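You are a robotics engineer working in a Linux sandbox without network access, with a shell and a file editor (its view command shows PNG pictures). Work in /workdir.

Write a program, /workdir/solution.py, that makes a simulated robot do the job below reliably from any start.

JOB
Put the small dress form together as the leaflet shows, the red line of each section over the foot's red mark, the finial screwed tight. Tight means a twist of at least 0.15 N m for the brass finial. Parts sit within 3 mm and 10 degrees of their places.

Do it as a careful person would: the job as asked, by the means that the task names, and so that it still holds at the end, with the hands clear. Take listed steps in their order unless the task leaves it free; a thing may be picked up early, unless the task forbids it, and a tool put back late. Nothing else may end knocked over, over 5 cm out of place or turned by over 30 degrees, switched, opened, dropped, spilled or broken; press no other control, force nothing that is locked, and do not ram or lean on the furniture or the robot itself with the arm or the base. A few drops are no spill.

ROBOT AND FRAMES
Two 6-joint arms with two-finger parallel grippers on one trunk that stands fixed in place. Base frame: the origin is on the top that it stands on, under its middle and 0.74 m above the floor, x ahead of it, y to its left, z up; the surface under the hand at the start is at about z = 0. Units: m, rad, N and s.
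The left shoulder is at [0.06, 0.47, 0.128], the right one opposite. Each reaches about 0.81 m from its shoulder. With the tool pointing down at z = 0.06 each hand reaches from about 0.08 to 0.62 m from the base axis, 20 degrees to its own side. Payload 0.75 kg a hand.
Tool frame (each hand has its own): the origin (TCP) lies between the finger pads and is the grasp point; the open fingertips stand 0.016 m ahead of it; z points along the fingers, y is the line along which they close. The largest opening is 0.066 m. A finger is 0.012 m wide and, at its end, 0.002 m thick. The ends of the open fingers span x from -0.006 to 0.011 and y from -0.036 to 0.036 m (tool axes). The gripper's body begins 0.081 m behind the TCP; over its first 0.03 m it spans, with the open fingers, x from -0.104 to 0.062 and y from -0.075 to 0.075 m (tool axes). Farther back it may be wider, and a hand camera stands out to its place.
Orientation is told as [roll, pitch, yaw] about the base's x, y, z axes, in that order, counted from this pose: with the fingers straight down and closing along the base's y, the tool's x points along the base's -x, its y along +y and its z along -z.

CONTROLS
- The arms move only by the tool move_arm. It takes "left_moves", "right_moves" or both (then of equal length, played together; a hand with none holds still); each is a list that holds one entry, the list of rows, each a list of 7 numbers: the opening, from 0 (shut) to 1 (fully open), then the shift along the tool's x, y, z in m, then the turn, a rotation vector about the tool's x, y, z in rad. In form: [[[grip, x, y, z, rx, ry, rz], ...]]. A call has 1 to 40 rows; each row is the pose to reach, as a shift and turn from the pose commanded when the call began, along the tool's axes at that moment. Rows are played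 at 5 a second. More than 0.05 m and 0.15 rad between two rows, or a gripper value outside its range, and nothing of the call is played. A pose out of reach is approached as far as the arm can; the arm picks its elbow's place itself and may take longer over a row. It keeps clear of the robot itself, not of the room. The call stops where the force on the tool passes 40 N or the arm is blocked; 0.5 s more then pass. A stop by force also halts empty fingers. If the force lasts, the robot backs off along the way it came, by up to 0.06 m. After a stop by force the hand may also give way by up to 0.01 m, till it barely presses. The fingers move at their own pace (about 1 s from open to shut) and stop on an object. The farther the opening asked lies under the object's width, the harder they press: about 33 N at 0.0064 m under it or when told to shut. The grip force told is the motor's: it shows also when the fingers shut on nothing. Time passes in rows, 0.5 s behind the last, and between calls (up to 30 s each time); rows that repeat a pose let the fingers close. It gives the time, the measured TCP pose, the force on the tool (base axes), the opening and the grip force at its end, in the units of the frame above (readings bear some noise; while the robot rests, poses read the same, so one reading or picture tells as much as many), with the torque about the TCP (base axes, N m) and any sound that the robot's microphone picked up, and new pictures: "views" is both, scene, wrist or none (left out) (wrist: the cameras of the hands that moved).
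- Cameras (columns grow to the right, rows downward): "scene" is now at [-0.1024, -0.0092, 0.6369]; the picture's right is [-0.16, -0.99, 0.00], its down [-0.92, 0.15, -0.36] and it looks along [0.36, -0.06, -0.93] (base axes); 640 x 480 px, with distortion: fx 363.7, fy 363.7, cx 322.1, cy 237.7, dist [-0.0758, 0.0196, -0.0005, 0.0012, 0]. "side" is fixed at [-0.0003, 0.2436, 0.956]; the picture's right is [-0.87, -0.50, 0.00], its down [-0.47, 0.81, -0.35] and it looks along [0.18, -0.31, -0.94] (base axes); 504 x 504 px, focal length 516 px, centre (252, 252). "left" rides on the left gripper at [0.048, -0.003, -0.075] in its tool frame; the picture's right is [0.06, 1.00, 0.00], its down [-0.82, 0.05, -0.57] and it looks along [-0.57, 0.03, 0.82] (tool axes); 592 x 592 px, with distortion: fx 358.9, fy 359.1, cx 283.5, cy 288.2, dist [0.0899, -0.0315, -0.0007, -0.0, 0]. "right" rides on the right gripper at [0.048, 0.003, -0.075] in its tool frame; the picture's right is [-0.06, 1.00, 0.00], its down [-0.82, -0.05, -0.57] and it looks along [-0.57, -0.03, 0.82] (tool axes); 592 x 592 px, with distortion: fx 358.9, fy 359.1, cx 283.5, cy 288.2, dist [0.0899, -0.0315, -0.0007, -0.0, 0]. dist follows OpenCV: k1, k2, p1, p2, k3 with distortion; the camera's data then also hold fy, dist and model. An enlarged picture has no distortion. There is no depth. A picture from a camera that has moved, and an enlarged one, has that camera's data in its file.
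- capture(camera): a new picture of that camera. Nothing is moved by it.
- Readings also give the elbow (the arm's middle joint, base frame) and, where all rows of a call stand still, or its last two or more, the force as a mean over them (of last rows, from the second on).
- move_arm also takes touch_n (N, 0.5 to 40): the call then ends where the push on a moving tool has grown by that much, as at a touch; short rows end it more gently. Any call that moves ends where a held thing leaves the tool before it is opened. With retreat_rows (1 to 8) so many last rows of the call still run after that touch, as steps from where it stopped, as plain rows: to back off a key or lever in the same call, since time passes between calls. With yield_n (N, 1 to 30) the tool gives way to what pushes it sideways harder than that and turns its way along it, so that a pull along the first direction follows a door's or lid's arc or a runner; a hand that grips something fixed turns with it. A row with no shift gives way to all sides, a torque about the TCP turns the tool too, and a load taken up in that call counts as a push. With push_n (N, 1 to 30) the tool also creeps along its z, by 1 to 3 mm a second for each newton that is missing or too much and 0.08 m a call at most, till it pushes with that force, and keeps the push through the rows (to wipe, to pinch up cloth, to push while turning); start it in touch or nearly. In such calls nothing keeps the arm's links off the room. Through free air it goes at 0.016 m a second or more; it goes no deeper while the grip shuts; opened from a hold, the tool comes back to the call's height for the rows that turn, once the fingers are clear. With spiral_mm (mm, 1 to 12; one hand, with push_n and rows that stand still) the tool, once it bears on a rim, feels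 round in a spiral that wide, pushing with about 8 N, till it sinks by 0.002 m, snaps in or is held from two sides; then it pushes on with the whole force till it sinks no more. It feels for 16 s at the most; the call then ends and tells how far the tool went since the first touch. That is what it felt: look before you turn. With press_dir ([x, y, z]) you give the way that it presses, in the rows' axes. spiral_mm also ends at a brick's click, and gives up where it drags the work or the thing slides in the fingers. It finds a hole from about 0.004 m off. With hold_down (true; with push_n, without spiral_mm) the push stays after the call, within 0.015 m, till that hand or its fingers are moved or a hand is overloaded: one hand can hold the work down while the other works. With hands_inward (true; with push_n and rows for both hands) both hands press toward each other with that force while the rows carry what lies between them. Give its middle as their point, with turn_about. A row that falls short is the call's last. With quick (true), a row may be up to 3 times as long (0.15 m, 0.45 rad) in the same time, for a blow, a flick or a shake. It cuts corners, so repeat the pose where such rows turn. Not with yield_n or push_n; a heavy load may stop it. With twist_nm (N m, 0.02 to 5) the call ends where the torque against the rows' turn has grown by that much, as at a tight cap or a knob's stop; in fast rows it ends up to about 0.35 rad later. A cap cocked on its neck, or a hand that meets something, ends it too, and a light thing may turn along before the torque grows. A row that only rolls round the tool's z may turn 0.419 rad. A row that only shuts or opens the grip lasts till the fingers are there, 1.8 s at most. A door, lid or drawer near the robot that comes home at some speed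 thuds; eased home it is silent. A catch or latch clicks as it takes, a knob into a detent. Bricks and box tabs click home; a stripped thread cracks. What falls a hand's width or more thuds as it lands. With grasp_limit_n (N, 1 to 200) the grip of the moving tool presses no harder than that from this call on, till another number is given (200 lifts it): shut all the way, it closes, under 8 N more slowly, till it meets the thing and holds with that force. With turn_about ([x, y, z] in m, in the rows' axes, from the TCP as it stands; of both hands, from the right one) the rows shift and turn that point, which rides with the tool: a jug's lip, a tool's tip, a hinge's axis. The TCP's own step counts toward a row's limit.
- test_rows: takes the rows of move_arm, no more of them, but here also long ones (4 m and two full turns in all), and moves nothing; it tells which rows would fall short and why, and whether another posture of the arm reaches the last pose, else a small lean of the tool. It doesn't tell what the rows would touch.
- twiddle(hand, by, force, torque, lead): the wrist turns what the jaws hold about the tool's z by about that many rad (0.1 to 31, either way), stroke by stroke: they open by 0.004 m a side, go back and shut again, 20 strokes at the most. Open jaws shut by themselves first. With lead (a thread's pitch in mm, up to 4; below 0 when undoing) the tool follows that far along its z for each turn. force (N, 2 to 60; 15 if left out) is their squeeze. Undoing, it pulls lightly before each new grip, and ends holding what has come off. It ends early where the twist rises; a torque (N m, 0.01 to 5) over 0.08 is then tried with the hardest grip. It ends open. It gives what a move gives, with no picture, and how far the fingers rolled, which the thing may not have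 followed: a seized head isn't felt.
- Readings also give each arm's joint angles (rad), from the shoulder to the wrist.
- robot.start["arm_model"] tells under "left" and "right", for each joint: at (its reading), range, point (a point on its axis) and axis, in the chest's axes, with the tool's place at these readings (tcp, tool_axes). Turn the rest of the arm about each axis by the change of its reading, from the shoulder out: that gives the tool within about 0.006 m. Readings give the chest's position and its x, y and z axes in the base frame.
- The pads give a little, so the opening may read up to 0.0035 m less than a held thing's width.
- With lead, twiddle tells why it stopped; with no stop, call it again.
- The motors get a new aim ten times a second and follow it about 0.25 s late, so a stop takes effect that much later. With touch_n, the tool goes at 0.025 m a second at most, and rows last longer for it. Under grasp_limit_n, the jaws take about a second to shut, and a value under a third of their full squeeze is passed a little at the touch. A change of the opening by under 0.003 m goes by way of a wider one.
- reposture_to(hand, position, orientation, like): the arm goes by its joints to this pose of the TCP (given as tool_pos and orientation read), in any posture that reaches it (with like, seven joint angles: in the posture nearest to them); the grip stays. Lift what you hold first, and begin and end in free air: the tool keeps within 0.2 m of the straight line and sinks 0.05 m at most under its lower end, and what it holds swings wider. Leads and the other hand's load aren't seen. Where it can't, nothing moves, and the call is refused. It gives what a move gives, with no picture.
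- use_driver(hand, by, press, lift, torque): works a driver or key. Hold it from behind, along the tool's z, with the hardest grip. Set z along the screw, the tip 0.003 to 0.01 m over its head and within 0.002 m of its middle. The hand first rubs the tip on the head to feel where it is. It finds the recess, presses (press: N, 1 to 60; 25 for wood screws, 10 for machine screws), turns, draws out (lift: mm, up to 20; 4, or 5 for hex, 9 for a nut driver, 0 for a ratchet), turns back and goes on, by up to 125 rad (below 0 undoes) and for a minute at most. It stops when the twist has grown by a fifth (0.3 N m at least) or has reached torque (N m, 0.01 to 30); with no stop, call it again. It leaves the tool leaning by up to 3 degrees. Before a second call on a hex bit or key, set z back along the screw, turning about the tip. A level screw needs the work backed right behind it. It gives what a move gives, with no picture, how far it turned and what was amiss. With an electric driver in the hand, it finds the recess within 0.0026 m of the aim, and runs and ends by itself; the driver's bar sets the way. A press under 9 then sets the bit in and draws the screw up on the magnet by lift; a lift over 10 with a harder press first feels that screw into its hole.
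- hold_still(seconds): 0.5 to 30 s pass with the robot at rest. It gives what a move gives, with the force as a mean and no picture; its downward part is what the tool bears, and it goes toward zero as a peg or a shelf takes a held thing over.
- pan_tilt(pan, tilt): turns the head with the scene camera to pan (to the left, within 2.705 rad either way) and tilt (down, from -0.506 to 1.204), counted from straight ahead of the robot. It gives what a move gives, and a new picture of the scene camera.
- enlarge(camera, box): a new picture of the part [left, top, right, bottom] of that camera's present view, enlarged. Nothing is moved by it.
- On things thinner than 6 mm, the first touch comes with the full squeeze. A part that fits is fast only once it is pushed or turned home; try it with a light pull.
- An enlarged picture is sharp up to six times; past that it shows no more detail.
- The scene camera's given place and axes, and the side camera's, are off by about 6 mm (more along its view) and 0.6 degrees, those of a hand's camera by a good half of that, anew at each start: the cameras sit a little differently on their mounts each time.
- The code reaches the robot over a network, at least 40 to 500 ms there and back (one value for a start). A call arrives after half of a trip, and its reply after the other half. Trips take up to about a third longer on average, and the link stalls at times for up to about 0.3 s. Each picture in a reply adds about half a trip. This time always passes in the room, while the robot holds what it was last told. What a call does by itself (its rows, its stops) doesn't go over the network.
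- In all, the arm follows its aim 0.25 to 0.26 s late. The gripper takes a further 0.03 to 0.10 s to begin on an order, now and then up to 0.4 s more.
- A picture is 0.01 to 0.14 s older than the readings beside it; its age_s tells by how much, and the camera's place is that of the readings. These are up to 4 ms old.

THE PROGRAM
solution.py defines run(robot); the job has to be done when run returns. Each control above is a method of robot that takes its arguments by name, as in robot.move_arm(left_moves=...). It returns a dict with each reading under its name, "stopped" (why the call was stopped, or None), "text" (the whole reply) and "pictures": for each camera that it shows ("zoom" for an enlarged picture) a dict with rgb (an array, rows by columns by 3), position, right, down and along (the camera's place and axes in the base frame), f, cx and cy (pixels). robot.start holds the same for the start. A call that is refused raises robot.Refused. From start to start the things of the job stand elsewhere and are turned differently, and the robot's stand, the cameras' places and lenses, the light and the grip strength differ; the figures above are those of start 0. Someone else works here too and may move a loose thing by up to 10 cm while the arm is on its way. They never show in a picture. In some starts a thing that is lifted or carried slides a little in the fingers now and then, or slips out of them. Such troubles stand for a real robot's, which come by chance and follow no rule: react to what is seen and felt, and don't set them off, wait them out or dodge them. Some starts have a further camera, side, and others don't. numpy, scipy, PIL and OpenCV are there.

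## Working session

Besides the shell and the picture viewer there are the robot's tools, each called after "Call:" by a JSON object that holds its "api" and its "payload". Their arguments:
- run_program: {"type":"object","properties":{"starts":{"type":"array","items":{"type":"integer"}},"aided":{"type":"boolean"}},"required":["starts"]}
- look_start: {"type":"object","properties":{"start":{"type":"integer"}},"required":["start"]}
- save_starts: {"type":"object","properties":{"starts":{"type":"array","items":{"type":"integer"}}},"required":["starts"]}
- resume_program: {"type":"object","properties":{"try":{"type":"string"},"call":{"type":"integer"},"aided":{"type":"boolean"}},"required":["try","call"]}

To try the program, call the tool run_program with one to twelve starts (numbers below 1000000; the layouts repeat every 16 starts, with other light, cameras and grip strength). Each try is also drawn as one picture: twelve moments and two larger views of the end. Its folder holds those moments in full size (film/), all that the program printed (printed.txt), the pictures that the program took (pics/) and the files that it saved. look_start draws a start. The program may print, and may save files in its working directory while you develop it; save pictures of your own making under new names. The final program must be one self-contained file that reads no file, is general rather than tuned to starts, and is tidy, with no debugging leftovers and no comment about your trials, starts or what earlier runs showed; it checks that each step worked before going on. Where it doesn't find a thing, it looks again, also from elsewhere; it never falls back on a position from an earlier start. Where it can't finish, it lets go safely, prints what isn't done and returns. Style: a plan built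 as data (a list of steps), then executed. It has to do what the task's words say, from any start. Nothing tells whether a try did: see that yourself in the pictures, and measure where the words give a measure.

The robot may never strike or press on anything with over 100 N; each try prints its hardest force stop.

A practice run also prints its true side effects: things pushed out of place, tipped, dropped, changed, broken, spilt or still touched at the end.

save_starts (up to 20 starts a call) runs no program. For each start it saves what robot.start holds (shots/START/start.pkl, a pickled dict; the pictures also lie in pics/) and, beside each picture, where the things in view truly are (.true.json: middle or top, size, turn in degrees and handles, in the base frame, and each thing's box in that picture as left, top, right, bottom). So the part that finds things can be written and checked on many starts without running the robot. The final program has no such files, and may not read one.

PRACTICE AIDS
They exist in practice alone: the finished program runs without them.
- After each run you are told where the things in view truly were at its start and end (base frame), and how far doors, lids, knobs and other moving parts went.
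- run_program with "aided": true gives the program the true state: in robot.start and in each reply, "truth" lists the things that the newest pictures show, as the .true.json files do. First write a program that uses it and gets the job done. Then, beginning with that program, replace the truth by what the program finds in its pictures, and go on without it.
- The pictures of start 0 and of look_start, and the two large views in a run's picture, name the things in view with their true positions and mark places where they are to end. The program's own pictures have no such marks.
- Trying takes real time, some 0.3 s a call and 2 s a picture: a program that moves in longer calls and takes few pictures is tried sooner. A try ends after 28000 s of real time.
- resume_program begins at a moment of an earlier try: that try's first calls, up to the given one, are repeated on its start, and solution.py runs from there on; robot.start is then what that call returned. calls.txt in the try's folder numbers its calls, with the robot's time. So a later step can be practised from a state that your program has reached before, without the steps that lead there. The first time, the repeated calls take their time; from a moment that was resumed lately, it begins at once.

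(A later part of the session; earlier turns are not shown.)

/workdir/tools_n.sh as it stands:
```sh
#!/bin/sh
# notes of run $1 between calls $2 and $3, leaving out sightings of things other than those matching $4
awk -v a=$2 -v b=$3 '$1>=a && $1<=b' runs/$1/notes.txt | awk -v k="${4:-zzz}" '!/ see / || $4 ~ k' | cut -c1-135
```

Call:
{"api": "run_program", "payload": {"starts": [142,143,144,145,146,147,148,149,150,151,152,153]}}

```text
start 142: the program ran to its end; ended at 925 s after 372 calls; force stops 0; side effects: none; picture: runs/048_start142/film.png
truly, at the start (base frame, m): iron foot middle [0.238, -0.02, 0.02], turned -3.0 degrees; square pole middle [0.144, -0.302, 0.028], turned 88.0 degrees; wooden column middle [0.277, -0.127, 0.018], turned -62.0 degrees; hip section middle [0.3, 0.271, 0.033], turned -37.0 degrees; waist section middle [0.093, 0.14, 0.029], turned 130.0 degrees; bust section middle [0.16, 0.246, 0.044], turned -92.0 degrees; neck piece middle [0.332, -0.193, 0.01], turned -126.0 degrees; neck plate middle [0.021, 0.322, 0.009], turned 159.0 degrees; brass finial middle [0.141, -0.166, 0.023], turned -170.0 degrees; dress form leaflet middle [0.508, -0.086, 0.133], turned -94.0 degrees; section board middle [0.163, 0.216, 0.004], turned -92.0 degrees; pole board middle [0.148, -0.242, 0.011], turned -92.0 degrees; yellow t-shirt middle [0.372, -0.494, 0.009], its own corners (two of the hem, then the upper outer ends) [[0.438, -0.373, 0.002], [0.431, -0.374, 0.016], [0.509, -0.475, 0.009], [0.519, -0.485, 0.01]], the middle of its top edge [0.276, -0.397, 0.023], 32% lying open
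truly, at the end (base frame, m): iron foot middle [0.22, -0.057, 0.02], turned -2.0 degrees; square pole middle [0.22, -0.057, 0.146], turned 87.0 degrees; wooden column middle [0.22, -0.057, 0.062], turned 85.0 degrees; hip section middle [0.22, -0.056, 0.105], turned -5.0 degrees; waist section middle [0.22, -0.058, 0.151], turned -6.0 degrees; bust section middle [0.22, -0.061, 0.207], turned -3.0 degrees; neck piece middle [0.22, -0.057, 0.252], turned -5.0 degrees; neck plate middle [0.22, -0.057, 0.267], turned -5.0 degrees; brass finial middle [0.22, -0.057, 0.286], turned 121.0 degrees; pink scarf middle [0.395, 0.458, 0.018], its own corners [[0.434, 0.434, 0.001], [0.495, 0.54, 0.001], [0.3, 0.551, 0.001], [0.266, 0.391, 0.001]], 37% lying open; yellow t-shirt middle [0.372, -0.494, 0.009], its own corners (two of the hem, then the upper outer ends) [[0.438, -0.373, 0.002], [0.431, -0.374, 0.016], [0.509, -0.475, 0.009], [0.519, -0.485, 0.01]], the middle of its top edge [0.276, -0.397, 0.023], 32% lying open; pole board middle [0.148, -0.242, 0.011], turned -92.0 degrees; section board middle [0.163, 0.216, 0.004], turned -92.0 degrees
Trying to screw the finial on: the finial leans otherwise than it seemed.
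The dress form is put together.
calls 372 real 1703s cpu 165s troubles 1

start 143: the program ran to its end; ended at 907 s after 361 calls; force stops 0; side effects: none; picture: runs/048_start143/film.png
truly, at the start (base frame, m): iron foot middle [0.232, 0.035, 0.02], turned -113.0 degrees; square pole middle [0.123, -0.308, 0.028], turned 89.0 degrees; wooden column middle [0.212, -0.129, 0.018], turned 56.0 degrees; hip section middle [0.251, 0.2, 0.032], turned 29.0 degrees; waist section middle [-0.006, 0.241, 0.029], turned 99.0 degrees; bust section middle [0.182, 0.298, 0.044], turned 22.0 degrees; neck piece middle [0.244, -0.076, 0.01], turned -173.0 degrees; neck plate middle [0.096, 0.287, 0.013], turned -21.0 degrees; brass finial middle [0.071, -0.087, 0.015], turned 179.0 degrees; dress form leaflet middle [0.491, -0.169, 0.133], turned -90.0 degrees; pole board middle [0.125, -0.248, 0.011], turned -91.0 degrees; pink scarf middle [0.345, 0.458, 0.018], its own corners [[0.384, 0.433, 0.001], [0.445, 0.54, 0.001], [0.25, 0.551, 0.001], [0.216, 0.391, 0.001]], 37% lying open; section board middle [0.108, 0.22, 0.004], turned -90.0 degrees; yellow t-shirt middle [0.322, -0.494, 0.009], its own corners (two of the hem, then the upper outer ends) [[0.388, -0.373, 0.002], [0.381, -0.375, 0.016], [0.459, -0.475, 0.009], [0.468, -0.485, 0.01]], the middle of its top edge [0.226, -0.397, 0.023], 32% lying open
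truly, at the end (base frame, m): iron foot middle [0.216, 0.063, 0.02], turned -107.0 degrees; square pole middle [0.216, 0.063, 0.146], turned -105.0 degrees; wooden column middle [0.216, 0.062, 0.062], turned 74.0 degrees; hip section middle [0.217, 0.063, 0.105], turned -107.0 degrees; waist section middle [0.216, 0.063, 0.151], turned -108.0 degrees; bust section middle [0.212, 0.064, 0.207], turned -106.0 degrees; neck piece middle [0.216, 0.063, 0.252], turned 163.0 degrees; neck plate middle [0.216, 0.063, 0.267], turned 163.0 degrees; brass finial middle [0.216, 0.063, 0.286], turned 175.0 degrees; pink scarf middle [0.345, 0.458, 0.018], its own corners [[0.384, 0.433, 0.001], [0.445, 0.54, 0.001], [0.25, 0.551, 0.001], [0.216, 0.391, 0.001]], 37% lying open; yellow t-shirt middle [0.322, -0.494, 0.009], its own corners (two of the hem, then the upper outer ends) [[0.388, -0.373, 0.002], [0.381, -0.375, 0.016], [0.459, -0.475, 0.009], [0.468, -0.485, 0.01]], the middle of its top edge [0.226, -0.397, 0.023], 32% lying open; dress form leaflet middle [0.491, -0.169, 0.133], turned -90.0 degrees; pole board middle [0.125, -0.248, 0.011], turned -91.0 degrees; section board middle [0.108, 0.22, 0.004], turned -90.0 degrees
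The dress form is put together.
calls 361 real 1703s cpu 161s troubles 0

start 144: the program ran to its end; ended at 1363 s after 599 calls; force stops 0; side effects: none; picture: runs/048_start144/film.png
truly, at the start (base frame, m): iron foot middle [0.134, -0.02, 0.02], turned -90.0 degrees; square pole middle [0.156, -0.29, 0.028], turned 90.0 degrees; wooden column middle [0.215, -0.165, 0.026], turned -78.0 degrees; hip section middle [-0.014, 0.185, 0.025], turned 97.0 degrees; waist section middle [0.3, -0.067, 0.021], turned -41.0 degrees; bust section middle [0.201, 0.109, 0.041], turned 83.0 degrees; neck piece middle [0.103, 0.079, 0.01], turned 48.0 degrees; neck plate middle [0.352, 0.184, 0.005], turned 153.0 degrees; brass finial middle [0.078, -0.117, 0.015], turned -121.0 degrees; dress form leaflet middle [0.535, -0.107, 0.133], turned -85.0 degrees; section board middle [0.158, 0.22, 0.004], turned -90.0 degrees; pole board middle [0.158, -0.23, 0.011], turned -90.0 degrees; yellow t-shirt middle [0.372, -0.494, 0.009], its own corners (two of the hem, then the upper outer ends) [[0.438, -0.373, 0.002], [0.431, -0.375, 0.016], [0.509, -0.475, 0.009], [0.518, -0.485, 0.01]], the middle of its top edge [0.276, -0.397, 0.023], 32% lying open
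truly, at the end (base frame, m): iron foot middle [0.112, -0.045, 0.02], turned -89.0 degrees; square pole middle [0.112, -0.045, 0.146], turned -178.0 degrees; wooden column middle [0.112, -0.045, 0.062], turned 90.0 degrees; hip section middle [0.114, -0.045, 0.105], turned -90.0 degrees; waist section middle [0.112, -0.045, 0.151], turned -88.0 degrees; bust section middle [0.108, -0.045, 0.207], turned -92.0 degrees; neck piece middle [0.112, -0.045, 0.252], turned 92.0 degrees; neck plate middle [0.112, -0.045, 0.267], turned -179.0 degrees; brass finial middle [0.112, -0.045, 0.286], turned 27.0 degrees; pink scarf middle [0.395, 0.458, 0.018], its own corners [[0.434, 0.433, 0.001], [0.495, 0.54, 0.001], [0.3, 0.551, 0.001], [0.266, 0.391, 0.001]], 37% lying open; yellow t-shirt middle [0.372, -0.494, 0.009], its own corners (two of the hem, then the upper outer ends) [[0.438, -0.373, 0.002], [0.431, -0.375, 0.016], [0.509, -0.475, 0.009], [0.518, -0.485, 0.01]], the middle of its top edge [0.276, -0.397, 0.023], 32% lying open; pole board middle [0.158, -0.23, 0.011], turned -90.0 degrees; section board middle [0.158, 0.22, 0.004], turned -90.0 degrees
Trying to slide on the column: the column isn't where it was.
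Trying to slide on the column: the right hand was stopped in row 26 (right hand): the held thing left the tool; the commanded pose is now the measured one.
Trying to slide on the bust section: the left hand was stopped in row 11 (left hand): the held thing left the tool; the commanded pose is now the measured one.
Trying to slide on the neck piece: the neck doesn't go on.
The dress form is put together.
calls 599 real 2423s cpu 251s troubles 4

start 145: the program ran to its end; ended at 956 s after 380 calls; force stops 0; side effects: none; picture: runs/048_start145/film.png
truly, at the start (base frame, m): iron foot middle [0.19, -0.076, 0.02], turned -91.0 degrees; square pole middle [0.17, -0.336, 0.028], turned 94.0 degrees; wooden column middle [0.328, -0.132, 0.018], turned 52.0 degrees; hip section middle [0.345, 0.112, 0.031], turned -9.0 degrees; waist section middle [0.154, 0.091, 0.029], turned -9.0 degrees; bust section middle [0.074, 0.333, 0.036], turned -153.0 degrees; neck piece middle [0.11, -0.255, 0.018], turned 14.0 degrees; neck plate middle [0.24, 0.051, 0.005], turned -119.0 degrees; brass finial middle [0.074, -0.076, 0.015], turned 180.0 degrees; yellow t-shirt middle [0.372, -0.544, 0.009], its own corners (two of the hem, then the upper outer ends) [[0.438, -0.423, 0.002], [0.431, -0.425, 0.016], [0.509, -0.525, 0.009], [0.518, -0.535, 0.01]], the middle of its top edge [0.276, -0.447, 0.023], 32% lying open; section board middle [0.203, 0.171, 0.004], turned -97.0 degrees; dress form leaflet middle [0.528, -0.174, 0.133], turned -110.0 degrees; pole board middle [0.167, -0.276, 0.011], turned -86.0 degrees
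truly, at the end (base frame, m): iron foot middle [0.19, -0.076, 0.02], turned -91.0 degrees; square pole middle [0.19, -0.076, 0.146], turned 177.0 degrees; wooden column middle [0.19, -0.076, 0.062], turned 86.0 degrees; hip section middle [0.191, -0.077, 0.105], turned -94.0 degrees; waist section middle [0.189, -0.077, 0.151], turned -90.0 degrees; bust section middle [0.186, -0.076, 0.207], turned -92.0 degrees; neck piece middle [0.19, -0.076, 0.252], turned 84.0 degrees; neck plate middle [0.19, -0.077, 0.267], turned -94.0 degrees; brass finial middle [0.19, -0.076, 0.286], turned 97.0 degrees; pink scarf middle [0.395, 0.408, 0.018], its own corners [[0.434, 0.383, 0.001], [0.495, 0.49, 0.001], [0.3, 0.501, 0.001], [0.266, 0.341, 0.001]], 37% lying open; yellow t-shirt middle [0.372, -0.544, 0.009], its own corners (two of the hem, then the upper outer ends) [[0.438, -0.423, 0.002], [0.431, -0.425, 0.016], [0.509, -0.525, 0.009], [0.518, -0.535, 0.01]], the middle of its top edge [0.276, -0.447, 0.023], 32% lying open; pole board middle [0.167, -0.276, 0.011], turned -86.0 degrees; dress form leaflet middle [0.528, -0.174, 0.133], turned -110.0 degrees; section board middle [0.203, 0.171, 0.004], turned -97.0 degrees
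The dress form is put together.
calls 380 real 1859s cpu 205s troubles 0

start 146: the program ran to its end; ended at 1042 s after 386 calls; force stops 0; side effects: none; picture: runs/048_start146/film.png
truly, at the start (base frame, m): iron foot middle [0.238, 0.032, 0.02], turned -28.0 degrees; square pole middle [0.178, -0.317, 0.028], turned 88.0 degrees; wooden column middle [0.207, -0.088, 0.018], turned -7.0 degrees; hip section middle [0.331, 0.232, 0.03], turned 49.0 degrees; waist section middle [-0.008, 0.312, 0.021], turned 91.0 degrees; bust section middle [0.004, 0.183, 0.036], turned 42.0 degrees; neck piece middle [0.288, -0.262, 0.018], turned 73.0 degrees; neck plate middle [0.183, 0.366, 0.005], turned 12.0 degrees; brass finial middle [0.089, -0.09, 0.015], turned 106.0 degrees; section board middle [0.172, 0.226, 0.004], turned -89.0 degrees; dress form leaflet middle [0.527, -0.133, 0.133], turned -99.0 degrees; pole board middle [0.182, -0.257, 0.011], turned -92.0 degrees; pink scarf middle [0.395, 0.458, 0.018], its own corners [[0.434, 0.434, 0.001], [0.495, 0.54, 0.001], [0.3, 0.551, 0.001], [0.266, 0.391, 0.001]], 37% lying open; yellow t-shirt middle [0.372, -0.494, 0.009], its own corners (two of the hem, then the upper outer ends) [[0.438, -0.373, 0.002], [0.431, -0.374, 0.016], [0.509, -0.475, 0.009], [0.519, -0.485, 0.01]], the middle of its top edge [0.276, -0.397, 0.023], 32% lying open
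truly, at the end (base frame, m): iron foot middle [0.219, 0.069, 0.02], turned -24.0 degrees; square pole middle [0.219, 0.069, 0.146], turned -114.0 degrees; wooden column middle [0.219, 0.07, 0.062], turned -25.0 degrees; hip section middle [0.22, 0.07, 0.105], turned -25.0 degrees; waist section middle [0.219, 0.069, 0.151], turned -25.0 degrees; bust section middle [0.217, 0.065, 0.207], turned -24.0 degrees; neck piece middle [0.219, 0.069, 0.252], turned 155.0 degrees; neck plate middle [0.219, 0.069, 0.267], turned 155.0 degrees; brass finial middle [0.219, 0.069, 0.286], turned 50.0 degrees; pink scarf middle [0.395, 0.458, 0.018], its own corners [[0.434, 0.434, 0.001], [0.495, 0.54, 0.001], [0.3, 0.551, 0.001], [0.266, 0.391, 0.001]], 37% lying open; yellow t-shirt middle [0.372, -0.494, 0.009], its own corners (two of the hem, then the upper outer ends) [[0.438, -0.373, 0.002], [0.431, -0.374, 0.016], [0.509, -0.475, 0.009], [0.519, -0.485, 0.01]], the middle of its top edge [0.276, -0.397, 0.023], 32% lying open; pole board middle [0.182, -0.257, 0.011], turned -92.0 degrees; section board middle [0.172, 0.226, 0.004], turned -89.0 degrees; dress form leaflet middle [0.527, -0.133, 0.133], turned -99.0 degrees
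Trying to slide on the column: the column isn't where it was.
The dress form is put together.
calls 386 real 1906s cpu 182s troubles 1

start 147: the program ran to its end; ended at 1144 s after 435 calls; force stops 1, the hardest at 40 N; side effects: none; picture: runs/048_start147/film.png
truly, at the start (base frame, m): iron foot middle [0.154, 0.011, 0.02], turned 107.0 degrees; square pole middle [0.181, -0.321, 0.028], turned 84.0 degrees; wooden column middle [0.065, -0.173, 0.026], turned 35.0 degrees; hip section middle [0.332, 0.197, 0.029], turned 144.0 degrees; waist section middle [-0.003, 0.151, 0.021], turned 150.0 degrees; bust section middle [0.223, 0.193, 0.044], turned 119.0 degrees; neck piece middle [0.288, -0.072, 0.01], turned 130.0 degrees; neck plate middle [0.098, 0.291, 0.013], turned 63.0 degrees; brass finial middle [0.297, -0.226, 0.023], turned 118.0 degrees; dress form leaflet middle [0.534, -0.114, 0.133], turned -77.0 degrees; pole board middle [0.189, -0.262, 0.011], turned -96.0 degrees; section board middle [0.16, 0.244, 0.004], turned -86.0 degrees; yellow t-shirt middle [0.372, -0.494, 0.009], its own corners (two of the hem, then the upper outer ends) [[0.438, -0.373, 0.002], [0.431, -0.374, 0.016], [0.509, -0.475, 0.009], [0.519, -0.485, 0.01]], the middle of its top edge [0.276, -0.397, 0.023], 32% lying open
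truly, at the end (base frame, m): iron foot middle [0.136, 0.03, 0.02], turned 104.0 degrees; square pole middle [0.135, 0.03, 0.146], turned -166.0 degrees; wooden column middle [0.135, 0.029, 0.062], turned -167.0 degrees; hip section middle [0.134, 0.029, 0.105], turned 100.0 degrees; waist section middle [0.136, 0.029, 0.151], turned 102.0 degrees; bust section middle [0.14, 0.03, 0.207], turned 104.0 degrees; neck piece middle [0.135, 0.029, 0.252], turned 104.0 degrees; neck plate middle [0.135, 0.03, 0.267], turned -166.0 degrees; brass finial middle [0.135, 0.03, 0.286], turned -130.0 degrees; yellow t-shirt middle [0.372, -0.494, 0.009], its own corners (two of the hem, then the upper outer ends) [[0.438, -0.373, 0.002], [0.431, -0.374, 0.016], [0.509, -0.475, 0.009], [0.519, -0.485, 0.01]], the middle of its top edge [0.276, -0.397, 0.023], 32% lying open; pink scarf middle [0.395, 0.458, 0.018], its own corners [[0.434, 0.434, 0.001], [0.495, 0.54, 0.001], [0.3, 0.551, 0.001], [0.266, 0.391, 0.001]], 37% lying open; pole board middle [0.189, -0.262, 0.011], turned -96.0 degrees; section board middle [0.16, 0.244, 0.004], turned -86.0 degrees
Trying to screw the finial on: the right hand was stopped in row 14 (right hand): the force on the tool passed its limit at 40 N (the readings are from after the stop); the commanded pose is now the measured one.
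Trying to screw the finial on: the finial can't be fitted as it is held.
The dress form is put together.
calls 435 real 1951s cpu 184s troubles 2

start 148: the program ran to its end; ended at 1031 s after 426 calls; force stops 0; side effects: none; picture: runs/048_start148/film.png
truly, at the start (base frame, m): iron foot middle [0.166, -0.035, 0.02], turned 97.0 degrees; square pole middle [0.134, -0.283, 0.028], turned 82.0 degrees; wooden column middle [0.178, -0.193, 0.026], turned -134.0 degrees; hip section middle [0.226, 0.153, 0.033], turned 172.0 degrees; waist section middle [0.078, 0.308, 0.029], turned 23.0 degrees; bust section middle [0.263, 0.263, 0.044], turned 116.0 degrees; neck piece middle [0.316, 0.065, 0.01], turned -3.0 degrees; neck plate middle [-0.019, 0.313, 0.005], turned 168.0 degrees; brass finial middle [0.119, -0.14, 0.023], turned -7.0 degrees; dress form leaflet middle [0.546, -0.132, 0.133], turned -108.0 degrees; section board middle [0.162, 0.228, 0.004], turned -93.0 degrees; pole board middle [0.145, -0.224, 0.011], turned -98.0 degrees; yellow t-shirt middle [0.372, -0.494, 0.009], its own corners (two of the hem, then the upper outer ends) [[0.438, -0.373, 0.002], [0.431, -0.374, 0.016], [0.509, -0.475, 0.009], [0.519, -0.485, 0.01]], the middle of its top edge [0.276, -0.397, 0.023], 32% lying open; pink scarf middle [0.395, 0.458, 0.018], its own corners [[0.434, 0.434, 0.001], [0.495, 0.54, 0.001], [0.3, 0.551, 0.001], [0.266, 0.391, 0.001]], 37% lying open
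truly, at the end (base frame, m): iron foot middle [0.15, -0.054, 0.02], turned 90.0 degrees; square pole middle [0.15, -0.053, 0.146], turned 177.0 degrees; wooden column middle [0.15, -0.053, 0.062], turned 177.0 degrees; hip section middle [0.148, -0.053, 0.105], turned 87.0 degrees; waist section middle [0.151, -0.054, 0.151], turned 88.0 degrees; bust section middle [0.154, -0.054, 0.207], turned 87.0 degrees; neck piece middle [0.15, -0.054, 0.252], turned 87.0 degrees; neck plate middle [0.15, -0.054, 0.267], turned -93.0 degrees; brass finial middle [0.15, -0.053, 0.286], turned 37.0 degrees; pink scarf middle [0.395, 0.458, 0.018], its own corners [[0.434, 0.434, 0.001], [0.495, 0.54, 0.001], [0.3, 0.551, 0.001], [0.266, 0.391, 0.001]], 37% lying open; yellow t-shirt middle [0.372, -0.494, 0.009], its own corners (two of the hem, then the upper outer ends) [[0.438, -0.373, 0.002], [0.431, -0.374, 0.016], [0.509, -0.475, 0.009], [0.519, -0.485, 0.01]], the middle of its top edge [0.276, -0.397, 0.023], 32% lying open; section board middle [0.162, 0.228, 0.004], turned -93.0 degrees; pole board middle [0.145, -0.224, 0.011], turned -98.0 degrees; dress form leaflet middle [0.546, -0.132, 0.133], turned -108.0 degrees
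Trying to slide on the neck piece: the left hand was stopped in row 12 (left hand): the held thing left the tool; the commanded pose is now the measured one.
The dress form is put together.
calls 426 real 1895s cpu 196s troubles 1

start 149: the program ran to its end; ended at 1124 s after 457 calls; force stops 0; side effects: none; picture: runs/048_start149/film.png
truly, at the start (base frame, m): iron foot middle [0.139, -0.035, 0.02], turned 104.0 degrees; square pole middle [0.195, -0.315, 0.028], turned 84.0 degrees; wooden column middle [0.175, -0.216, 0.026], turned -84.0 degrees; hip section middle [0.288, 0.211, 0.033], turned -113.0 degrees; waist section middle [0.05, 0.207, 0.029], turned -132.0 degrees; bust section middle [0.19, 0.118, 0.035], turned -23.0 degrees; neck piece middle [0.25, -0.106, 0.01], turned 94.0 degrees; neck plate middle [-0.002, 0.343, 0.005], turned 77.0 degrees; brass finial middle [0.108, 0.118, 0.023], turned 95.0 degrees; dress form leaflet middle [0.554, -0.198, 0.133], turned -92.0 degrees; pole board middle [0.203, -0.255, 0.011], turned -96.0 degrees; section board middle [0.164, 0.206, 0.004], turned -94.0 degrees; yellow t-shirt middle [0.372, -0.494, 0.009], its own corners (two of the hem, then the upper outer ends) [[0.438, -0.373, 0.002], [0.431, -0.374, 0.016], [0.509, -0.475, 0.009], [0.519, -0.485, 0.01]], the middle of its top edge [0.276, -0.397, 0.023], 32% lying open; pink scarf middle [0.395, 0.458, 0.018], its own corners [[0.434, 0.434, 0.001], [0.495, 0.54, 0.001], [0.3, 0.551, 0.001], [0.266, 0.391, 0.001]], 37% lying open
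truly, at the end (base frame, m): iron foot middle [0.138, -0.037, 0.02], turned 100.0 degrees; square pole middle [0.138, -0.037, 0.146], turned -169.0 degrees; wooden column middle [0.138, -0.037, 0.062], turned 99.0 degrees; hip section middle [0.137, -0.037, 0.105], turned 98.0 degrees; waist section middle [0.138, -0.036, 0.151], turned 99.0 degrees; bust section middle [0.142, -0.036, 0.207], turned 99.0 degrees; neck piece middle [0.138, -0.037, 0.252], turned 9.0 degrees; neck plate middle [0.138, -0.036, 0.267], turned -82.0 degrees; brass finial middle [0.138, -0.037, 0.286], turned -112.0 degrees; pink scarf middle [0.395, 0.458, 0.018], its own corners [[0.434, 0.434, 0.001], [0.495, 0.54, 0.001], [0.3, 0.551, 0.001], [0.266, 0.391, 0.001]], 37% lying open; yellow t-shirt middle [0.372, -0.494, 0.009], its own corners (two of the hem, then the upper outer ends) [[0.438, -0.373, 0.002], [0.431, -0.374, 0.016], [0.509, -0.475, 0.009], [0.519, -0.485, 0.01]], the middle of its top edge [0.276, -0.397, 0.023], 32% lying open; pole board middle [0.203, -0.255, 0.011], turned -96.0 degrees; dress form leaflet middle [0.554, -0.198, 0.133], turned -92.0 degrees; section board middle [0.164, 0.206, 0.004], turned -94.0 degrees
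Trying to slide on the waist section: the waist isn't where it was.
The dress form is put together.
calls 457 real 1968s cpu 202s troubles 1

start 150: the program ran to its end; ended at 1184 s after 397 calls; force stops 0; side effects: none; picture: runs/048_start150/film.png
truly, at the start (base frame, m): iron foot middle [0.155, 0.012, 0.02], turned 168.0 degrees; square pole middle [0.184, -0.249, 0.028], turned 99.0 degrees; wooden column middle [0.113, -0.146, 0.026], turned -9.0 degrees; hip section middle [0.215, 0.297, 0.033], turned 150.0 degrees; waist section middle [0.076, 0.143, 0.021], turned -147.0 degrees; bust section middle [0.024, 0.23, 0.044], turned -1.0 degrees; neck piece middle [0.323, 0.097, 0.01], turned 77.0 degrees; neck plate middle [0.341, 0.163, 0.005], turned 38.0 degrees; brass finial middle [0.231, -0.104, 0.023], turned -180.0 degrees; dress form leaflet middle [0.533, -0.074, 0.133], turned -76.0 degrees; pole board middle [0.176, -0.189, 0.011], turned -81.0 degrees; section board middle [0.158, 0.27, 0.004], turned -90.0 degrees; yellow t-shirt middle [0.372, -0.444, 0.009], its own corners (two of the hem, then the upper outer ends) [[0.438, -0.323, 0.002], [0.431, -0.325, 0.016], [0.509, -0.425, 0.009], [0.518, -0.435, 0.01]], the middle of its top edge [0.276, -0.347, 0.023], 32% lying open; pink scarf middle [0.395, 0.508, 0.018], its own corners [[0.434, 0.483, 0.001], [0.495, 0.59, 0.001], [0.3, 0.601, 0.001], [0.266, 0.441, 0.001]], 37% lying open
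truly, at the end (base frame, m): iron foot middle [0.177, 0.05, 0.02], turned 165.0 degrees; square pole middle [0.177, 0.05, 0.146], turned -105.0 degrees; wooden column middle [0.176, 0.05, 0.062], turned 74.0 degrees; hip section middle [0.176, 0.049, 0.105], turned 164.0 degrees; waist section middle [0.177, 0.05, 0.151], turned 163.0 degrees; bust section middle [0.178, 0.054, 0.207], turned 162.0 degrees; neck piece middle [0.177, 0.05, 0.252], turned 73.0 degrees; neck plate middle [0.177, 0.05, 0.267], turned 73.0 degrees; brass finial middle [0.177, 0.05, 0.286], turned 101.0 degrees; yellow t-shirt middle [0.372, -0.444, 0.009], its own corners (two of the hem, then the upper outer ends) [[0.438, -0.323, 0.002], [0.431, -0.325, 0.016], [0.509, -0.425, 0.009], [0.518, -0.435, 0.01]], the middle of its top edge [0.276, -0.347, 0.023], 32% lying open; pink scarf middle [0.395, 0.508, 0.018], its own corners [[0.434, 0.483, 0.001], [0.495, 0.59, 0.001], [0.3, 0.601, 0.001], [0.266, 0.441, 0.001]], 37% lying open; section board middle [0.158, 0.27, 0.004], turned -90.0 degrees; pole board middle [0.176, -0.189, 0.011], turned -81.0 degrees
The dress form is put together.
calls 397 real 1995s cpu 209s troubles 0

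start 151: the program ran to its end; ended at 1002 s after 397 calls; force stops 0; side effects: none; picture: runs/048_start151/film.png
truly, at the start (base frame, m): iron foot middle [0.19, 0.004, 0.02], turned -91.0 degrees; square pole middle [0.176, -0.299, 0.028], turned 94.0 degrees; wooden column middle [0.206, -0.098, 0.018], turned -160.0 degrees; hip section middle [0.088, 0.298, 0.033], turned 69.0 degrees; waist section middle [0.079, 0.141, 0.029], turned 113.0 degrees; bust section middle [0.301, 0.058, 0.036], turned -81.0 degrees; neck piece middle [0.165, 0.096, 0.01], turned 173.0 degrees; neck plate middle [-0.006, 0.195, 0.005], turned -71.0 degrees; brass finial middle [0.291, -0.029, 0.015], turned -83.0 degrees; dress form leaflet middle [0.487, -0.108, 0.133], turned -89.0 degrees; section board middle [0.158, 0.22, 0.004], turned -90.0 degrees; pole board middle [0.173, -0.239, 0.011], turned -86.0 degrees; pink scarf middle [0.395, 0.458, 0.018], its own corners [[0.434, 0.433, 0.001], [0.495, 0.54, 0.001], [0.3, 0.551, 0.001], [0.266, 0.391, 0.001]], 37% lying open; yellow t-shirt middle [0.372, -0.494, 0.009], its own corners (two of the hem, then the upper outer ends) [[0.438, -0.373, 0.002], [0.431, -0.375, 0.016], [0.509, -0.475, 0.009], [0.518, -0.485, 0.01]], the middle of its top edge [0.276, -0.397, 0.023], 32% lying open
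truly, at the end (base frame, m): iron foot middle [0.17, 0.042, 0.02], turned -90.0 degrees; square pole middle [0.17, 0.042, 0.146], turned -179.0 degrees; wooden column middle [0.169, 0.042, 0.062], turned -90.0 degrees; hip section middle [0.171, 0.042, 0.105], turned -90.0 degrees; waist section middle [0.169, 0.042, 0.151], turned -91.0 degrees; bust section middle [0.166, 0.042, 0.207], turned -91.0 degrees; neck piece middle [0.17, 0.042, 0.252], turned -91.0 degrees; neck plate middle [0.17, 0.042, 0.267], turned 88.0 degrees; brass finial middle [0.17, 0.042, 0.286], turned -173.0 degrees; pink scarf middle [0.395, 0.458, 0.018], its own corners [[0.434, 0.433, 0.001], [0.495, 0.54, 0.001], [0.3, 0.551, 0.001], [0.266, 0.391, 0.001]], 37% lying open; yellow t-shirt middle [0.372, -0.494, 0.009], its own corners (two of the hem, then the upper outer ends) [[0.438, -0.373, 0.002], [0.431, -0.375, 0.016], [0.509, -0.475, 0.009], [0.518, -0.485, 0.01]], the middle of its top edge [0.276, -0.397, 0.023], 32% lying open; pole board middle [0.173, -0.239, 0.011], turned -86.0 degrees; section board middle [0.158, 0.22, 0.004], turned -90.0 degrees; dress form leaflet middle [0.487, -0.108, 0.133], turned -89.0 degrees
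Trying to slide on the hip section: the hip can't be fitted as it is held.
The dress form is put together.
calls 397 real 1907s cpu 190s troubles 2

start 152: the program ran to its end; ended at 1152 s after 384 calls; force stops 0; side effects: none; picture: runs/048_start152/film.png
truly, at the start (base frame, m): iron foot middle [0.188, -0.06, 0.02], turned -90.0 degrees; square pole middle [0.124, -0.331, 0.028], turned 78.0 degrees; wooden column middle [0.277, -0.051, 0.018], turned 1.0 degrees; hip section middle [0.071, 0.33, 0.025], turned -18.0 degrees; waist section middle [0.027, 0.17, 0.029], turned 22.0 degrees; bust section middle [0.197, 0.211, 0.044], turned -173.0 degrees; neck piece middle [0.232, 0.034, 0.01], turned -175.0 degrees; neck plate middle [0.179, 0.081, 0.013], turned -169.0 degrees; brass finial middle [0.016, -0.109, 0.015], turned 9.0 degrees; yellow t-shirt middle [0.372, -0.544, 0.009], its own corners (two of the hem, then the upper outer ends) [[0.438, -0.423, 0.002], [0.431, -0.425, 0.016], [0.509, -0.525, 0.009], [0.518, -0.535, 0.01]], the middle of its top edge [0.276, -0.447, 0.023], 32% lying open; dress form leaflet middle [0.449, -0.095, 0.133], turned -93.0 degrees; section board middle [0.162, 0.171, 0.004], turned -87.0 degrees; pole board middle [0.138, -0.273, 0.011], turned -102.0 degrees; pink scarf middle [0.395, 0.408, 0.018], its own corners [[0.434, 0.383, 0.001], [0.495, 0.49, 0.001], [0.3, 0.501, 0.001], [0.266, 0.341, 0.001]], 37% lying open
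truly, at the end (base frame, m): iron foot middle [0.188, -0.06, 0.02], turned -90.0 degrees; square pole middle [0.188, -0.06, 0.146], turned 178.0 degrees; wooden column middle [0.189, -0.06, 0.062], turned 88.0 degrees; hip section middle [0.189, -0.061, 0.105], turned -93.0 degrees; waist section middle [0.187, -0.06, 0.151], turned -93.0 degrees; bust section middle [0.184, -0.06, 0.207], turned -91.0 degrees; neck piece middle [0.188, -0.06, 0.252], turned -93.0 degrees; neck plate middle [0.188, -0.06, 0.267], turned -93.0 degrees; brass finial middle [0.188, -0.06, 0.286], turned -57.0 degrees; pink scarf middle [0.395, 0.408, 0.018], its own corners [[0.434, 0.383, 0.001], [0.495, 0.49, 0.001], [0.3, 0.501, 0.001], [0.266, 0.341, 0.001]], 37% lying open; yellow t-shirt middle [0.372, -0.544, 0.009], its own corners (two of the hem, then the upper outer ends) [[0.438, -0.423, 0.002], [0.431, -0.425, 0.016], [0.509, -0.525, 0.009], [0.518, -0.535, 0.01]], the middle of its top edge [0.276, -0.447, 0.023], 32% lying open; pole board middle [0.138, -0.273, 0.011], turned -102.0 degrees; dress form leaflet middle [0.449, -0.095, 0.133], turned -93.0 degrees; section board middle [0.162, 0.17, 0.004], turned -87.0 degrees
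Trying to slide on the column: the column isn't where it was.
The dress form is put together.
calls 384 real 1973s cpu 232s troubles 1

start 153: the program ran to its end; ended at 1564 s after 557 calls; force stops 0; side effects: none; picture: runs/048_start153/film.png
truly, at the start (base frame, m): iron foot middle [0.193, 0.003, 0.02], turned -92.0 degrees; square pole middle [0.155, -0.239, 0.028], turned 88.0 degrees; wooden column middle [0.179, 0.112, 0.018], turned 7.0 degrees; hip section middle [0.049, 0.303, 0.033], turned 68.0 degrees; waist section middle [0.091, 0.188, 0.027], turned -74.0 degrees; bust section middle [0.225, 0.287, 0.044], turned -91.0 degrees; neck piece middle [0.189, -0.304, 0.01], turned 144.0 degrees; neck plate middle [0.331, 0.219, 0.005], turned -179.0 degrees; brass finial middle [0.155, -0.062, 0.013], turned 100.0 degrees; dress form leaflet middle [0.521, -0.053, 0.133], turned -80.0 degrees; pole board middle [0.159, -0.179, 0.011], turned -92.0 degrees; section board middle [0.152, 0.289, 0.004], turned -94.0 degrees; yellow t-shirt middle [0.372, -0.444, 0.009], its own corners (two of the hem, then the upper outer ends) [[0.438, -0.323, 0.002], [0.431, -0.324, 0.016], [0.509, -0.425, 0.009], [0.518, -0.435, 0.01]], the middle of its top edge [0.276, -0.347, 0.023], 32% lying open; pink scarf middle [0.395, 0.508, 0.018], its own corners [[0.434, 0.484, 0.001], [0.495, 0.59, 0.001], [0.3, 0.601, 0.001], [0.265, 0.441, 0.001]], 37% lying open
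truly, at the end (base frame, m): iron foot middle [0.172, 0.042, 0.02], turned -89.0 degrees; square pole middle [0.172, 0.042, 0.146], turned -177.0 degrees; wooden column middle [0.172, 0.042, 0.062], turned 91.0 degrees; hip section middle [0.173, 0.042, 0.105], turned -89.0 degrees; waist section middle [0.171, 0.042, 0.151], turned -90.0 degrees; bust section middle [0.168, 0.042, 0.207], turned -87.0 degrees; neck piece middle [0.172, 0.042, 0.252], turned -89.0 degrees; neck plate middle [0.172, 0.042, 0.267], turned -90.0 degrees; brass finial middle [0.172, 0.042, 0.286], turned -154.0 degrees; pink scarf middle [0.395, 0.508, 0.018], its own corners [[0.434, 0.484, 0.001], [0.495, 0.59, 0.001], [0.3, 0.601, 0.001], [0.265, 0.441, 0.001]], 37% lying open; yellow t-shirt middle [0.372, -0.444, 0.009], its own corners (two of the hem, then the upper outer ends) [[0.438, -0.323, 0.002], [0.431, -0.324, 0.016], [0.509, -0.425, 0.009], [0.518, -0.435, 0.01]], the middle of its top edge [0.276, -0.347, 0.023], 32% lying open; section board middle [0.152, 0.289, 0.004], turned -94.0 degrees; pole board middle [0.159, -0.179, 0.011], turned -92.0 degrees
Trying to screw the finial on: there is no room to take the finial.
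Trying to screw the finial on: there is no room to take the finial.
Trying to screw the finial on: the finial doesn't get tight.
The dress form is put together.
calls 557 real 2612s cpu 321s troubles 3
```

```bash
cd /workdir; export LC_ALL=C; n=$(grep -n "SCREW_ON" runs/048_start147/notes.txt | head -1 | cut -d: -f2 | awk '{print $1}'); ./tools_n.sh 048_start147 $n $((n+62)) finial | grep -v "cast\|front" | cut -c1-128 | head -90
```

```text
264   height plate (0.2 0.4 0.4)(-0.1 0.1 0.1)
264 SCREW_ON finial 1332s
264 CHECK_TABLE 1332s
266    see scene finial True 0.79 n34 d0.4 (0.0 -0.0 -0.0)(-0.0 0.0 -0.0)
266 FETCH finial 1336s
266 BRING_WITHIN_REACH finial 1336s
266   awkward finial inf
266 PUSH foot  1336s
266   push right (204.7 -41.6 16.0) (-0.5 0.5 -0.7) (-29.7 29.7 0.0)
267   grip right 0.0 -> 0.0
268   move right 1 to (232 -70 55) err (-0.2 -1.0 -0.1)(0.3 -0.1 0.1) F (-0 0 -1)
270   move right 1 to (205 -41 18) err (0.5 1.4 2.3)(0.2 -0.4 -0.2) F (2 3 0)
271   move right 1 to (204 -42 16) err (-0.4 -0.4 -0.5)(-0.3 0.2 -0.0) F (-1 0 -1)
272 move_arm STOPPED stopped in row 14 (right hand): the force on the tool passed its limit at 40 N (the readings are from after
272 TROUBLE the right hand was stopped in row 14 (right hand): the force on the tool passed its limit at 40 N (the readings are 
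272 RECOVER 1397s
272 LET_GO right 1397s
273   grip right 66.0 -> 62.0
274   move right 1 to (201 -32 59) err (2.2 -2.8 -4.3)(-0.5 -0.1 -0.2) F (0 1 -0)
275   move right 1 to (330 -469 281) err (0.2 1.0 3.5)(-0.6 0.0 -0.2) F (1 1 -0)
276 SCREW_ON finial 1411s
276 CHECK_TABLE 1411s
278    see scene finial True 0.76 n33 d0.4 (0.0 0.0 -0.0)(-0.0 0.0 0.0)
284 FETCH finial 1434s
284 BRING_WITHIN_REACH finial 1434s
284   awkward finial 0.70
284 STAND_UP finial 1435s
284  choose finial right angle -15 (0.5 0.5 18.9) (300 20 0)
284 PICK  finial  1457s
284 APPROACH  finial 1457s
285   grip right 44.7 -> 44.9
286   move right 1 to (303 -209 81) err (0.4 2.0 0.9)(0.1 -0.0 0.3) F (1 2 -1)
287    see hand finial True 0.95 n74 d0.6 (-0.1 -0.4 0.2)(-0.0 0.1 -0.5)
288   move right 1 to (303 -212 78) err (0.2 -0.3 -1.7)(-0.1 -0.0 -0.2) F (1 1 -1)
289   move right 1 to (295 -224 29) err (-0.2 -0.1 1.7)(-0.1 0.0 0.1) F (2 2 0)
290   move right 1 to (296 -224 25) err (0.3 -0.7 -1.5)(0.2 -0.1 -0.3) F (-0 -1 2)
291   move right 1 to (297 -222 28) err (1.4 1.5 1.7)(0.3 -0.2 -0.1) F (1 2 -1)
292   move right 1 to (296 -223 26) err (0.1 0.6 -0.5)(-0.0 0.0 -0.1) F (2 2 0)
293   grip right 0.0 -> 24.1
294   move right 1 to (295 -224 63) err (-0.8 -0.9 -2.3)(-0.4 0.2 0.1) F (1 1 -1)
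295    see hand finial True 0.70 n54 d1.9 first 0.70 (0.7 0.4 -0.9)(-1.1 -0.8 -0.3)
295 SET_DOWN right  1506s
296   move right 1 to (301 20 61) err (0.1 -0.2 2.1)(-0.0 0.1 -0.1) F (-0 1 0)
297    see hand finial True 0.82 n51 d1.1 (0.2 -0.2 -0.2)(-0.6 -0.1 -0.2)
298   move right 1 to (300 20 24) err (0.0 -0.0 0.3)(-0.1 -0.3 -0.4) F (-2 -3 -1)
299   move right 1 to (302 20 17) err (1.6 -0.1 -0.8)(0.2 0.1 0.3) F (2 2 1)
299 LET_GO right 1528s
300   grip right 44.7 -> 44.9
301   move right 1 to (307 10 52) err (-0.2 -1.2 -4.2)(-0.4 0.1 0.1) F (-0 -0 -1)
302    see hand finial True 0.92 n77 d1.7 (-0.5 1.6 0.7)(-0.4 1.0 0.1)
303   move right 1 to (331 -470 278) err (0.3 -0.3 0.1)(0.2 -0.1 0.1) F (1 1 2)
303 CHECK_TABLE 1540s
305    see scene finial True 0.56 n18 d0.6 (-0.2 0.3 -0.0)(0.0 0.0 0.0)
305  choose finial left angle 0 (0.0 -0.0 19.0) direct
305 PICK  finial  1544s
305 APPROACH  finial 1544s
306   grip left 44.7 -> 44.9
307   move left 1 to (302 20 76) err (0.6 -1.5 2.4)(-0.2 -0.3 -0.1) F (3 -4 1)
308    see hand finial True 0.81 n74 d0.7 (0.4 0.0 0.2)(0.1 0.0 0.3)
309   move left 1 to (300 23 71) err (-1.2 1.0 -2.6)(0.2 0.4 -0.1) F (1 -0 -0)
310   move left 1 to (300 24 72) err (-1.2 2.0 -1.7)(0.4 0.2 0.3) F (-1 1 -2)
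311   move left 1 to (302 22 22) err (0.8 -0.3 3.2)(-0.2 -0.1 -0.0) F (-0 1 0)
312   move left 1 to (302 22 19) err (0.6 0.2 -0.2)(-0.1 -0.0 -0.1) F (0 -2 -0)
313   grip left 0.0 -> 23.8
314   move left 1 to (302 23 52) err (-0.1 0.8 -6.4)(0.5 0.1 -0.0) F (2 -4 -1)
315    see hand finial True 0.74 n66 d1.9 first 0.68 (0.6 0.9 5.9)(-0.4 -0.5 -0.1)
315 START_THREAD left finial 1571s
315 BRING_OVER left finial 1571s
315 TROUBLE the finial can't be fitted as it is held
315 RECOVER 1571s
315 PUT_BACK left 1571s
316   move left 1 to (302 21 59) err (0.3 -1.1 0.5)(-0.3 -0.1 0.0) F (2 -3 -1)
317   move left 1 to (302 22 18) err (0.2 0.0 -0.6)(0.1 -0.0 -0.1) F (0 -0 -2)
317 LET_GO left 1580s
318   grip left 66.0 -> 66.0
319   move left 1 to (301 22 71) err (-0.7 0.1 -0.9)(0.1 0.2 0.2) F (2 -4 0)
320   move left 1 to (331 471 277) err (0.6 1.1 -0.8)(-0.1 -0.1 -0.0) F (1 -0 -0)
320 SCREW_ON finial 1589s
320 CHECK_TABLE 1589s
```

```bash
cd /workdir; export LC_ALL=C; grep -n "TIGHTEN\|TROUBLE\|TURN_BACK\|RUN_DOWN\|choose finial\|MAKE_ROOM\|red lines" runs/048_start153/notes.txt | cut -c1-140; n=$(grep "TIGHTEN" runs/048_start153/notes.txt | head -1 | awk '{print $1}'); awk -v n=$n '$1>=n-14' runs/048_start153/notes.txt | grep " roll \|TROUBLE\|TIGHTEN\|RUN_DOWN\|see hand foot\|see hand bust" | grep -v "roll False  q5 -2" | cut -c1-130
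```

```text
644:272 MAKE_ROOM finial  1444s
664:291  choose finial right angle 110 (0.0 10.3 12.7) (125 -120 18)
674:294 TROUBLE there is no room to take the finial
688:297 MAKE_ROOM finial  1645s
708:315  choose finial right angle 130 (1.4 5.2 12.0) (67 -127 18)
716:318 TROUBLE there is no room to take the finial
729:321  choose finial left angle 130 (4.2 7.3 9.4) (233 227 18)
763:344  choose finial left angle 45 (2.5 4.3 21.4) (220 220 8)
795:365  choose finial left angle 0 (0.0 0.0 19.0) direct
837:384 RUN_DOWN left finial 2026s
918:428 TIGHTEN left finial 2202s
1015:484 TROUBLE the finial doesn't get tight
1052:503 RUN_DOWN left finial 2442s
1055:504 TIGHTEN left finial 2445s
1128:545 TURN_BACK left finial 2580s
1138:549   red lines (-3.2 -5.1 -5.7)
1165:557   red lines (1.3 -0.5 -1.2)
414    see hand foot True 0.83 n97 d1.3 (0.1 -0.4 0.1)(-0.0 -0.0 -0.0)
414    see hand bust True 0.86 n121 d0.9 (-0.1 -0.0 0.1)(-0.0 -0.0 -0.2)
417   roll False 0.12 q5 2.73 (166.7 42.0 298.1) T 0.02 F (-0 -3 5) w26.0
420    see hand foot True 0.86 n96 d1.3 (0.1 0.5 0.0)(0.0 -0.0 -0.0)
420    see hand bust True 0.86 n111 d0.9 (-0.3 -0.2 0.1)(0.1 -0.1 0.2)
422   roll False 0.12 q5 2.74 (166.5 42.2 295.6) T 0.07 F (-0 -1 0) w25.8
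425    see hand foot True 0.91 n93 d1.3 (0.3 -0.2 0.0)(0.0 -0.0 0.2)
425    see hand bust True 0.84 n112 d0.9 (-0.2 0.0 -0.0)(-0.0 -0.1 0.3)
428   roll True 0.12 q5 -0.79 (166.6 42.2 296.1) T -0.02 F (1 -2 5) w25.8
428 TIGHTEN left finial 2202s
431    see hand foot True 0.82 n91 d1.3 (-0.1 -0.0 0.0)(0.0 -0.0 -0.2)
431    see hand bust True 0.84 n119 d0.9 (0.3 -0.6 -0.2)(0.1 0.1 3.3)
434   roll False 0.255 q5 -2.19 (165.7 42.5 296.4) T 0.22 F (-1 -2 6) w25.9
437    see hand foot True 0.84 n92 d7.1 (0.1 -0.4 0.0)(0.0 -0.0 -0.5)
437    see hand bust True 0.86 n123 d5.3 (-0.4 0.7 -0.1)(-0.2 -0.1 -3.8)
440   roll False 0.255 q5 -2.17 (165.3 40.8 292.7) T 0.0 F (1 -5 10) w24.2
443    see hand foot True 0.92 n89 d7.1 (-0.3 0.2 0.0)(0.0 -0.0 -0.0)
443    see hand bust True 0.88 n115 d5.3 (0.2 -0.5 -0.0)(0.1 0.1 5.6)
447   roll False 0.255 q5 -2.18 (165.5 43.2 294.5) T 0.21 F (-1 2 -1) w25.8
450    see hand foot True 0.83 n99 d7.1 (0.1 0.5 0.1)(0.0 -0.0 -0.1)
450    see hand bust True 0.88 n124 d5.3 (-0.4 0.2 0.0)(0.0 -0.1 -5.6)
453   roll False 0.24 q5 -2.18 (165.4 42.4 291.1) T 0.23 F (1 -3 8) w25.8
456    see hand foot True 0.94 n86 d7.1 (0.3 -0.3 -0.0)(0.0 -0.0 0.1)
456    see hand bust True 0.87 n119 d5.3 (-0.3 0.1 -0.1)(-0.0 -0.1 -0.2)
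461   roll False 0.22499999999999998 q5 -2.17 (164.4 41.1 293.2) T 0.1 F (-1 -1 1) w23.7
464    see hand foot True 0.88 n94 d7.1 (-0.3 -0.1 0.0)(0.0 -0.0 -0.2)
464    see hand bust True 0.88 n118 d5.3 (0.2 0.1 -0.0)(-0.1 0.1 2.1)
469   roll False 0.21 q5 -2.18 (163.8 41.5 296.7) T 0.1 F (-1 -2 5) w23.9
472    see hand foot True 0.84 n95 d7.1 (-0.7 -0.5 0.1)(0.0 -0.0 0.0)
472    see hand bust True 0.88 n115 d5.3 (0.1 0.3 -0.0)(-0.1 0.0 0.0)
475   roll False 0.195 q5 -2.18 (164.3 42.1 293.7) T 0.07 F (-1 0 1) w24.1
478    see hand foot True 0.95 n85 d7.1 (0.6 0.9 -0.0)(0.0 -0.0 0.1)
478    see hand bust True 0.85 n126 d5.3 (-0.4 -0.5 0.1)(0.2 -0.2 -0.0)
484   roll False 0.195 q5 -2.18 (164.0 41.7 296.1) T 0.09 F (0 -4 12) w23.9
484 TROUBLE the finial doesn't get tight
493    see hand foot True 0.86 n88 d0.7 (-0.5 -0.4 0.2)(-0.1 0.1 -0.1)
493    see hand bust True 0.85 n80 d0.6 (-0.1 -0.2 -0.1)(0.1 -0.0 -0.1)
501    see hand foot True 0.91 n96 d1.2 (-0.1 -0.1 0.0)(0.0 -0.0 -0.1)
501    see hand bust True 0.85 n120 d0.9 (-0.1 -0.5 -0.1)(0.2 -0.0 0.2)
503 RUN_DOWN left finial 2442s
504   roll True 0.12 q5 -2.57 (165.4 41.6 295.2) T -0.15 F (-0 -2 5) w25.8
504 TIGHTEN left finial 2445s
507    see hand foot True 0.94 n85 d1.2 (-0.5 0.4 -0.0)(0.0 -0.0 -0.3)
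507    see hand bust True 0.86 n123 d0.9 (0.4 -0.5 -0.0)(0.1 0.1 5.4)
510   roll False 0.255 q5 -2.21 (164.2 41.6 295.2) T 0.1 F (-1 -3 7) w24.2
513    see hand foot True 0.87 n96 d7.1 (-0.3 0.3 0.0)(0.0 -0.0 -0.8)
513    see hand bust True 0.85 n113 d5.3 (-0.1 0.2 -0.0)(0.0 -0.0 -5.6)
516   roll False 0.255 q5 -2.21 (164.4 41.6 292.6) T 0.06 F (-2 -1 6) w24.2
519    see hand foot True 0.86 n95 d7.1 (0.3 -0.3 0.1)(0.0 -0.0 -0.1)
519    see hand bust True 0.86 n119 d5.3 (-0.2 0.2 0.1)(-0.1 -0.1 0.0)
525   roll False 0.255 q5 -2.24 (163.9 41.8 296.9) T 0.23 F (-1 -2 5) w22.1
528    see hand foot True 0.93 n89 d7.1 (0.1 0.3 0.0)(0.0 -0.0 -0.1)
528    see hand bust True 0.86 n117 d5.3 (-0.1 -0.2 0.0)(0.0 -0.0 1.2)
531   roll False 0.24 q5 -2.22 (163.6 41.6 293.9) T 0.06 F (0 -5 10) w23.9
534    see hand foot True 0.94 n85 d7.1 (-0.3 0.3 -0.1)(0.0 -0.0 -0.1)
534    see hand bust True 0.84 n121 d5.3 (0.0 0.0 -0.0)(-0.0 -0.0 -1.1)
539   roll False 0.22499999999999998 q5 -2.21 (164.1 42.8 295.6) T 0.02 F (-1 -1 2) w24.4
542    see hand foot True 0.93 n91 d7.1 (0.0 -0.0 -0.0)(0.1 -0.0 -0.0)
542    see hand bust True 0.86 n118 d5.3 (-0.1 -0.1 -0.0)(0.0 -0.0 0.4)
545   roll True 0.21 q5 -2.40 (163.9 43.6 294.4) T -0.02 F (-0 3 -0) w25.6
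548    see hand foot True 0.91 n90 d7.1 (-0.5 0.1 -0.0)(0.0 -0.0 -0.6)
548    see hand bust True 0.80 n127 d5.3 (0.0 0.0 -0.1)(0.0 -0.0 -0.7)
```

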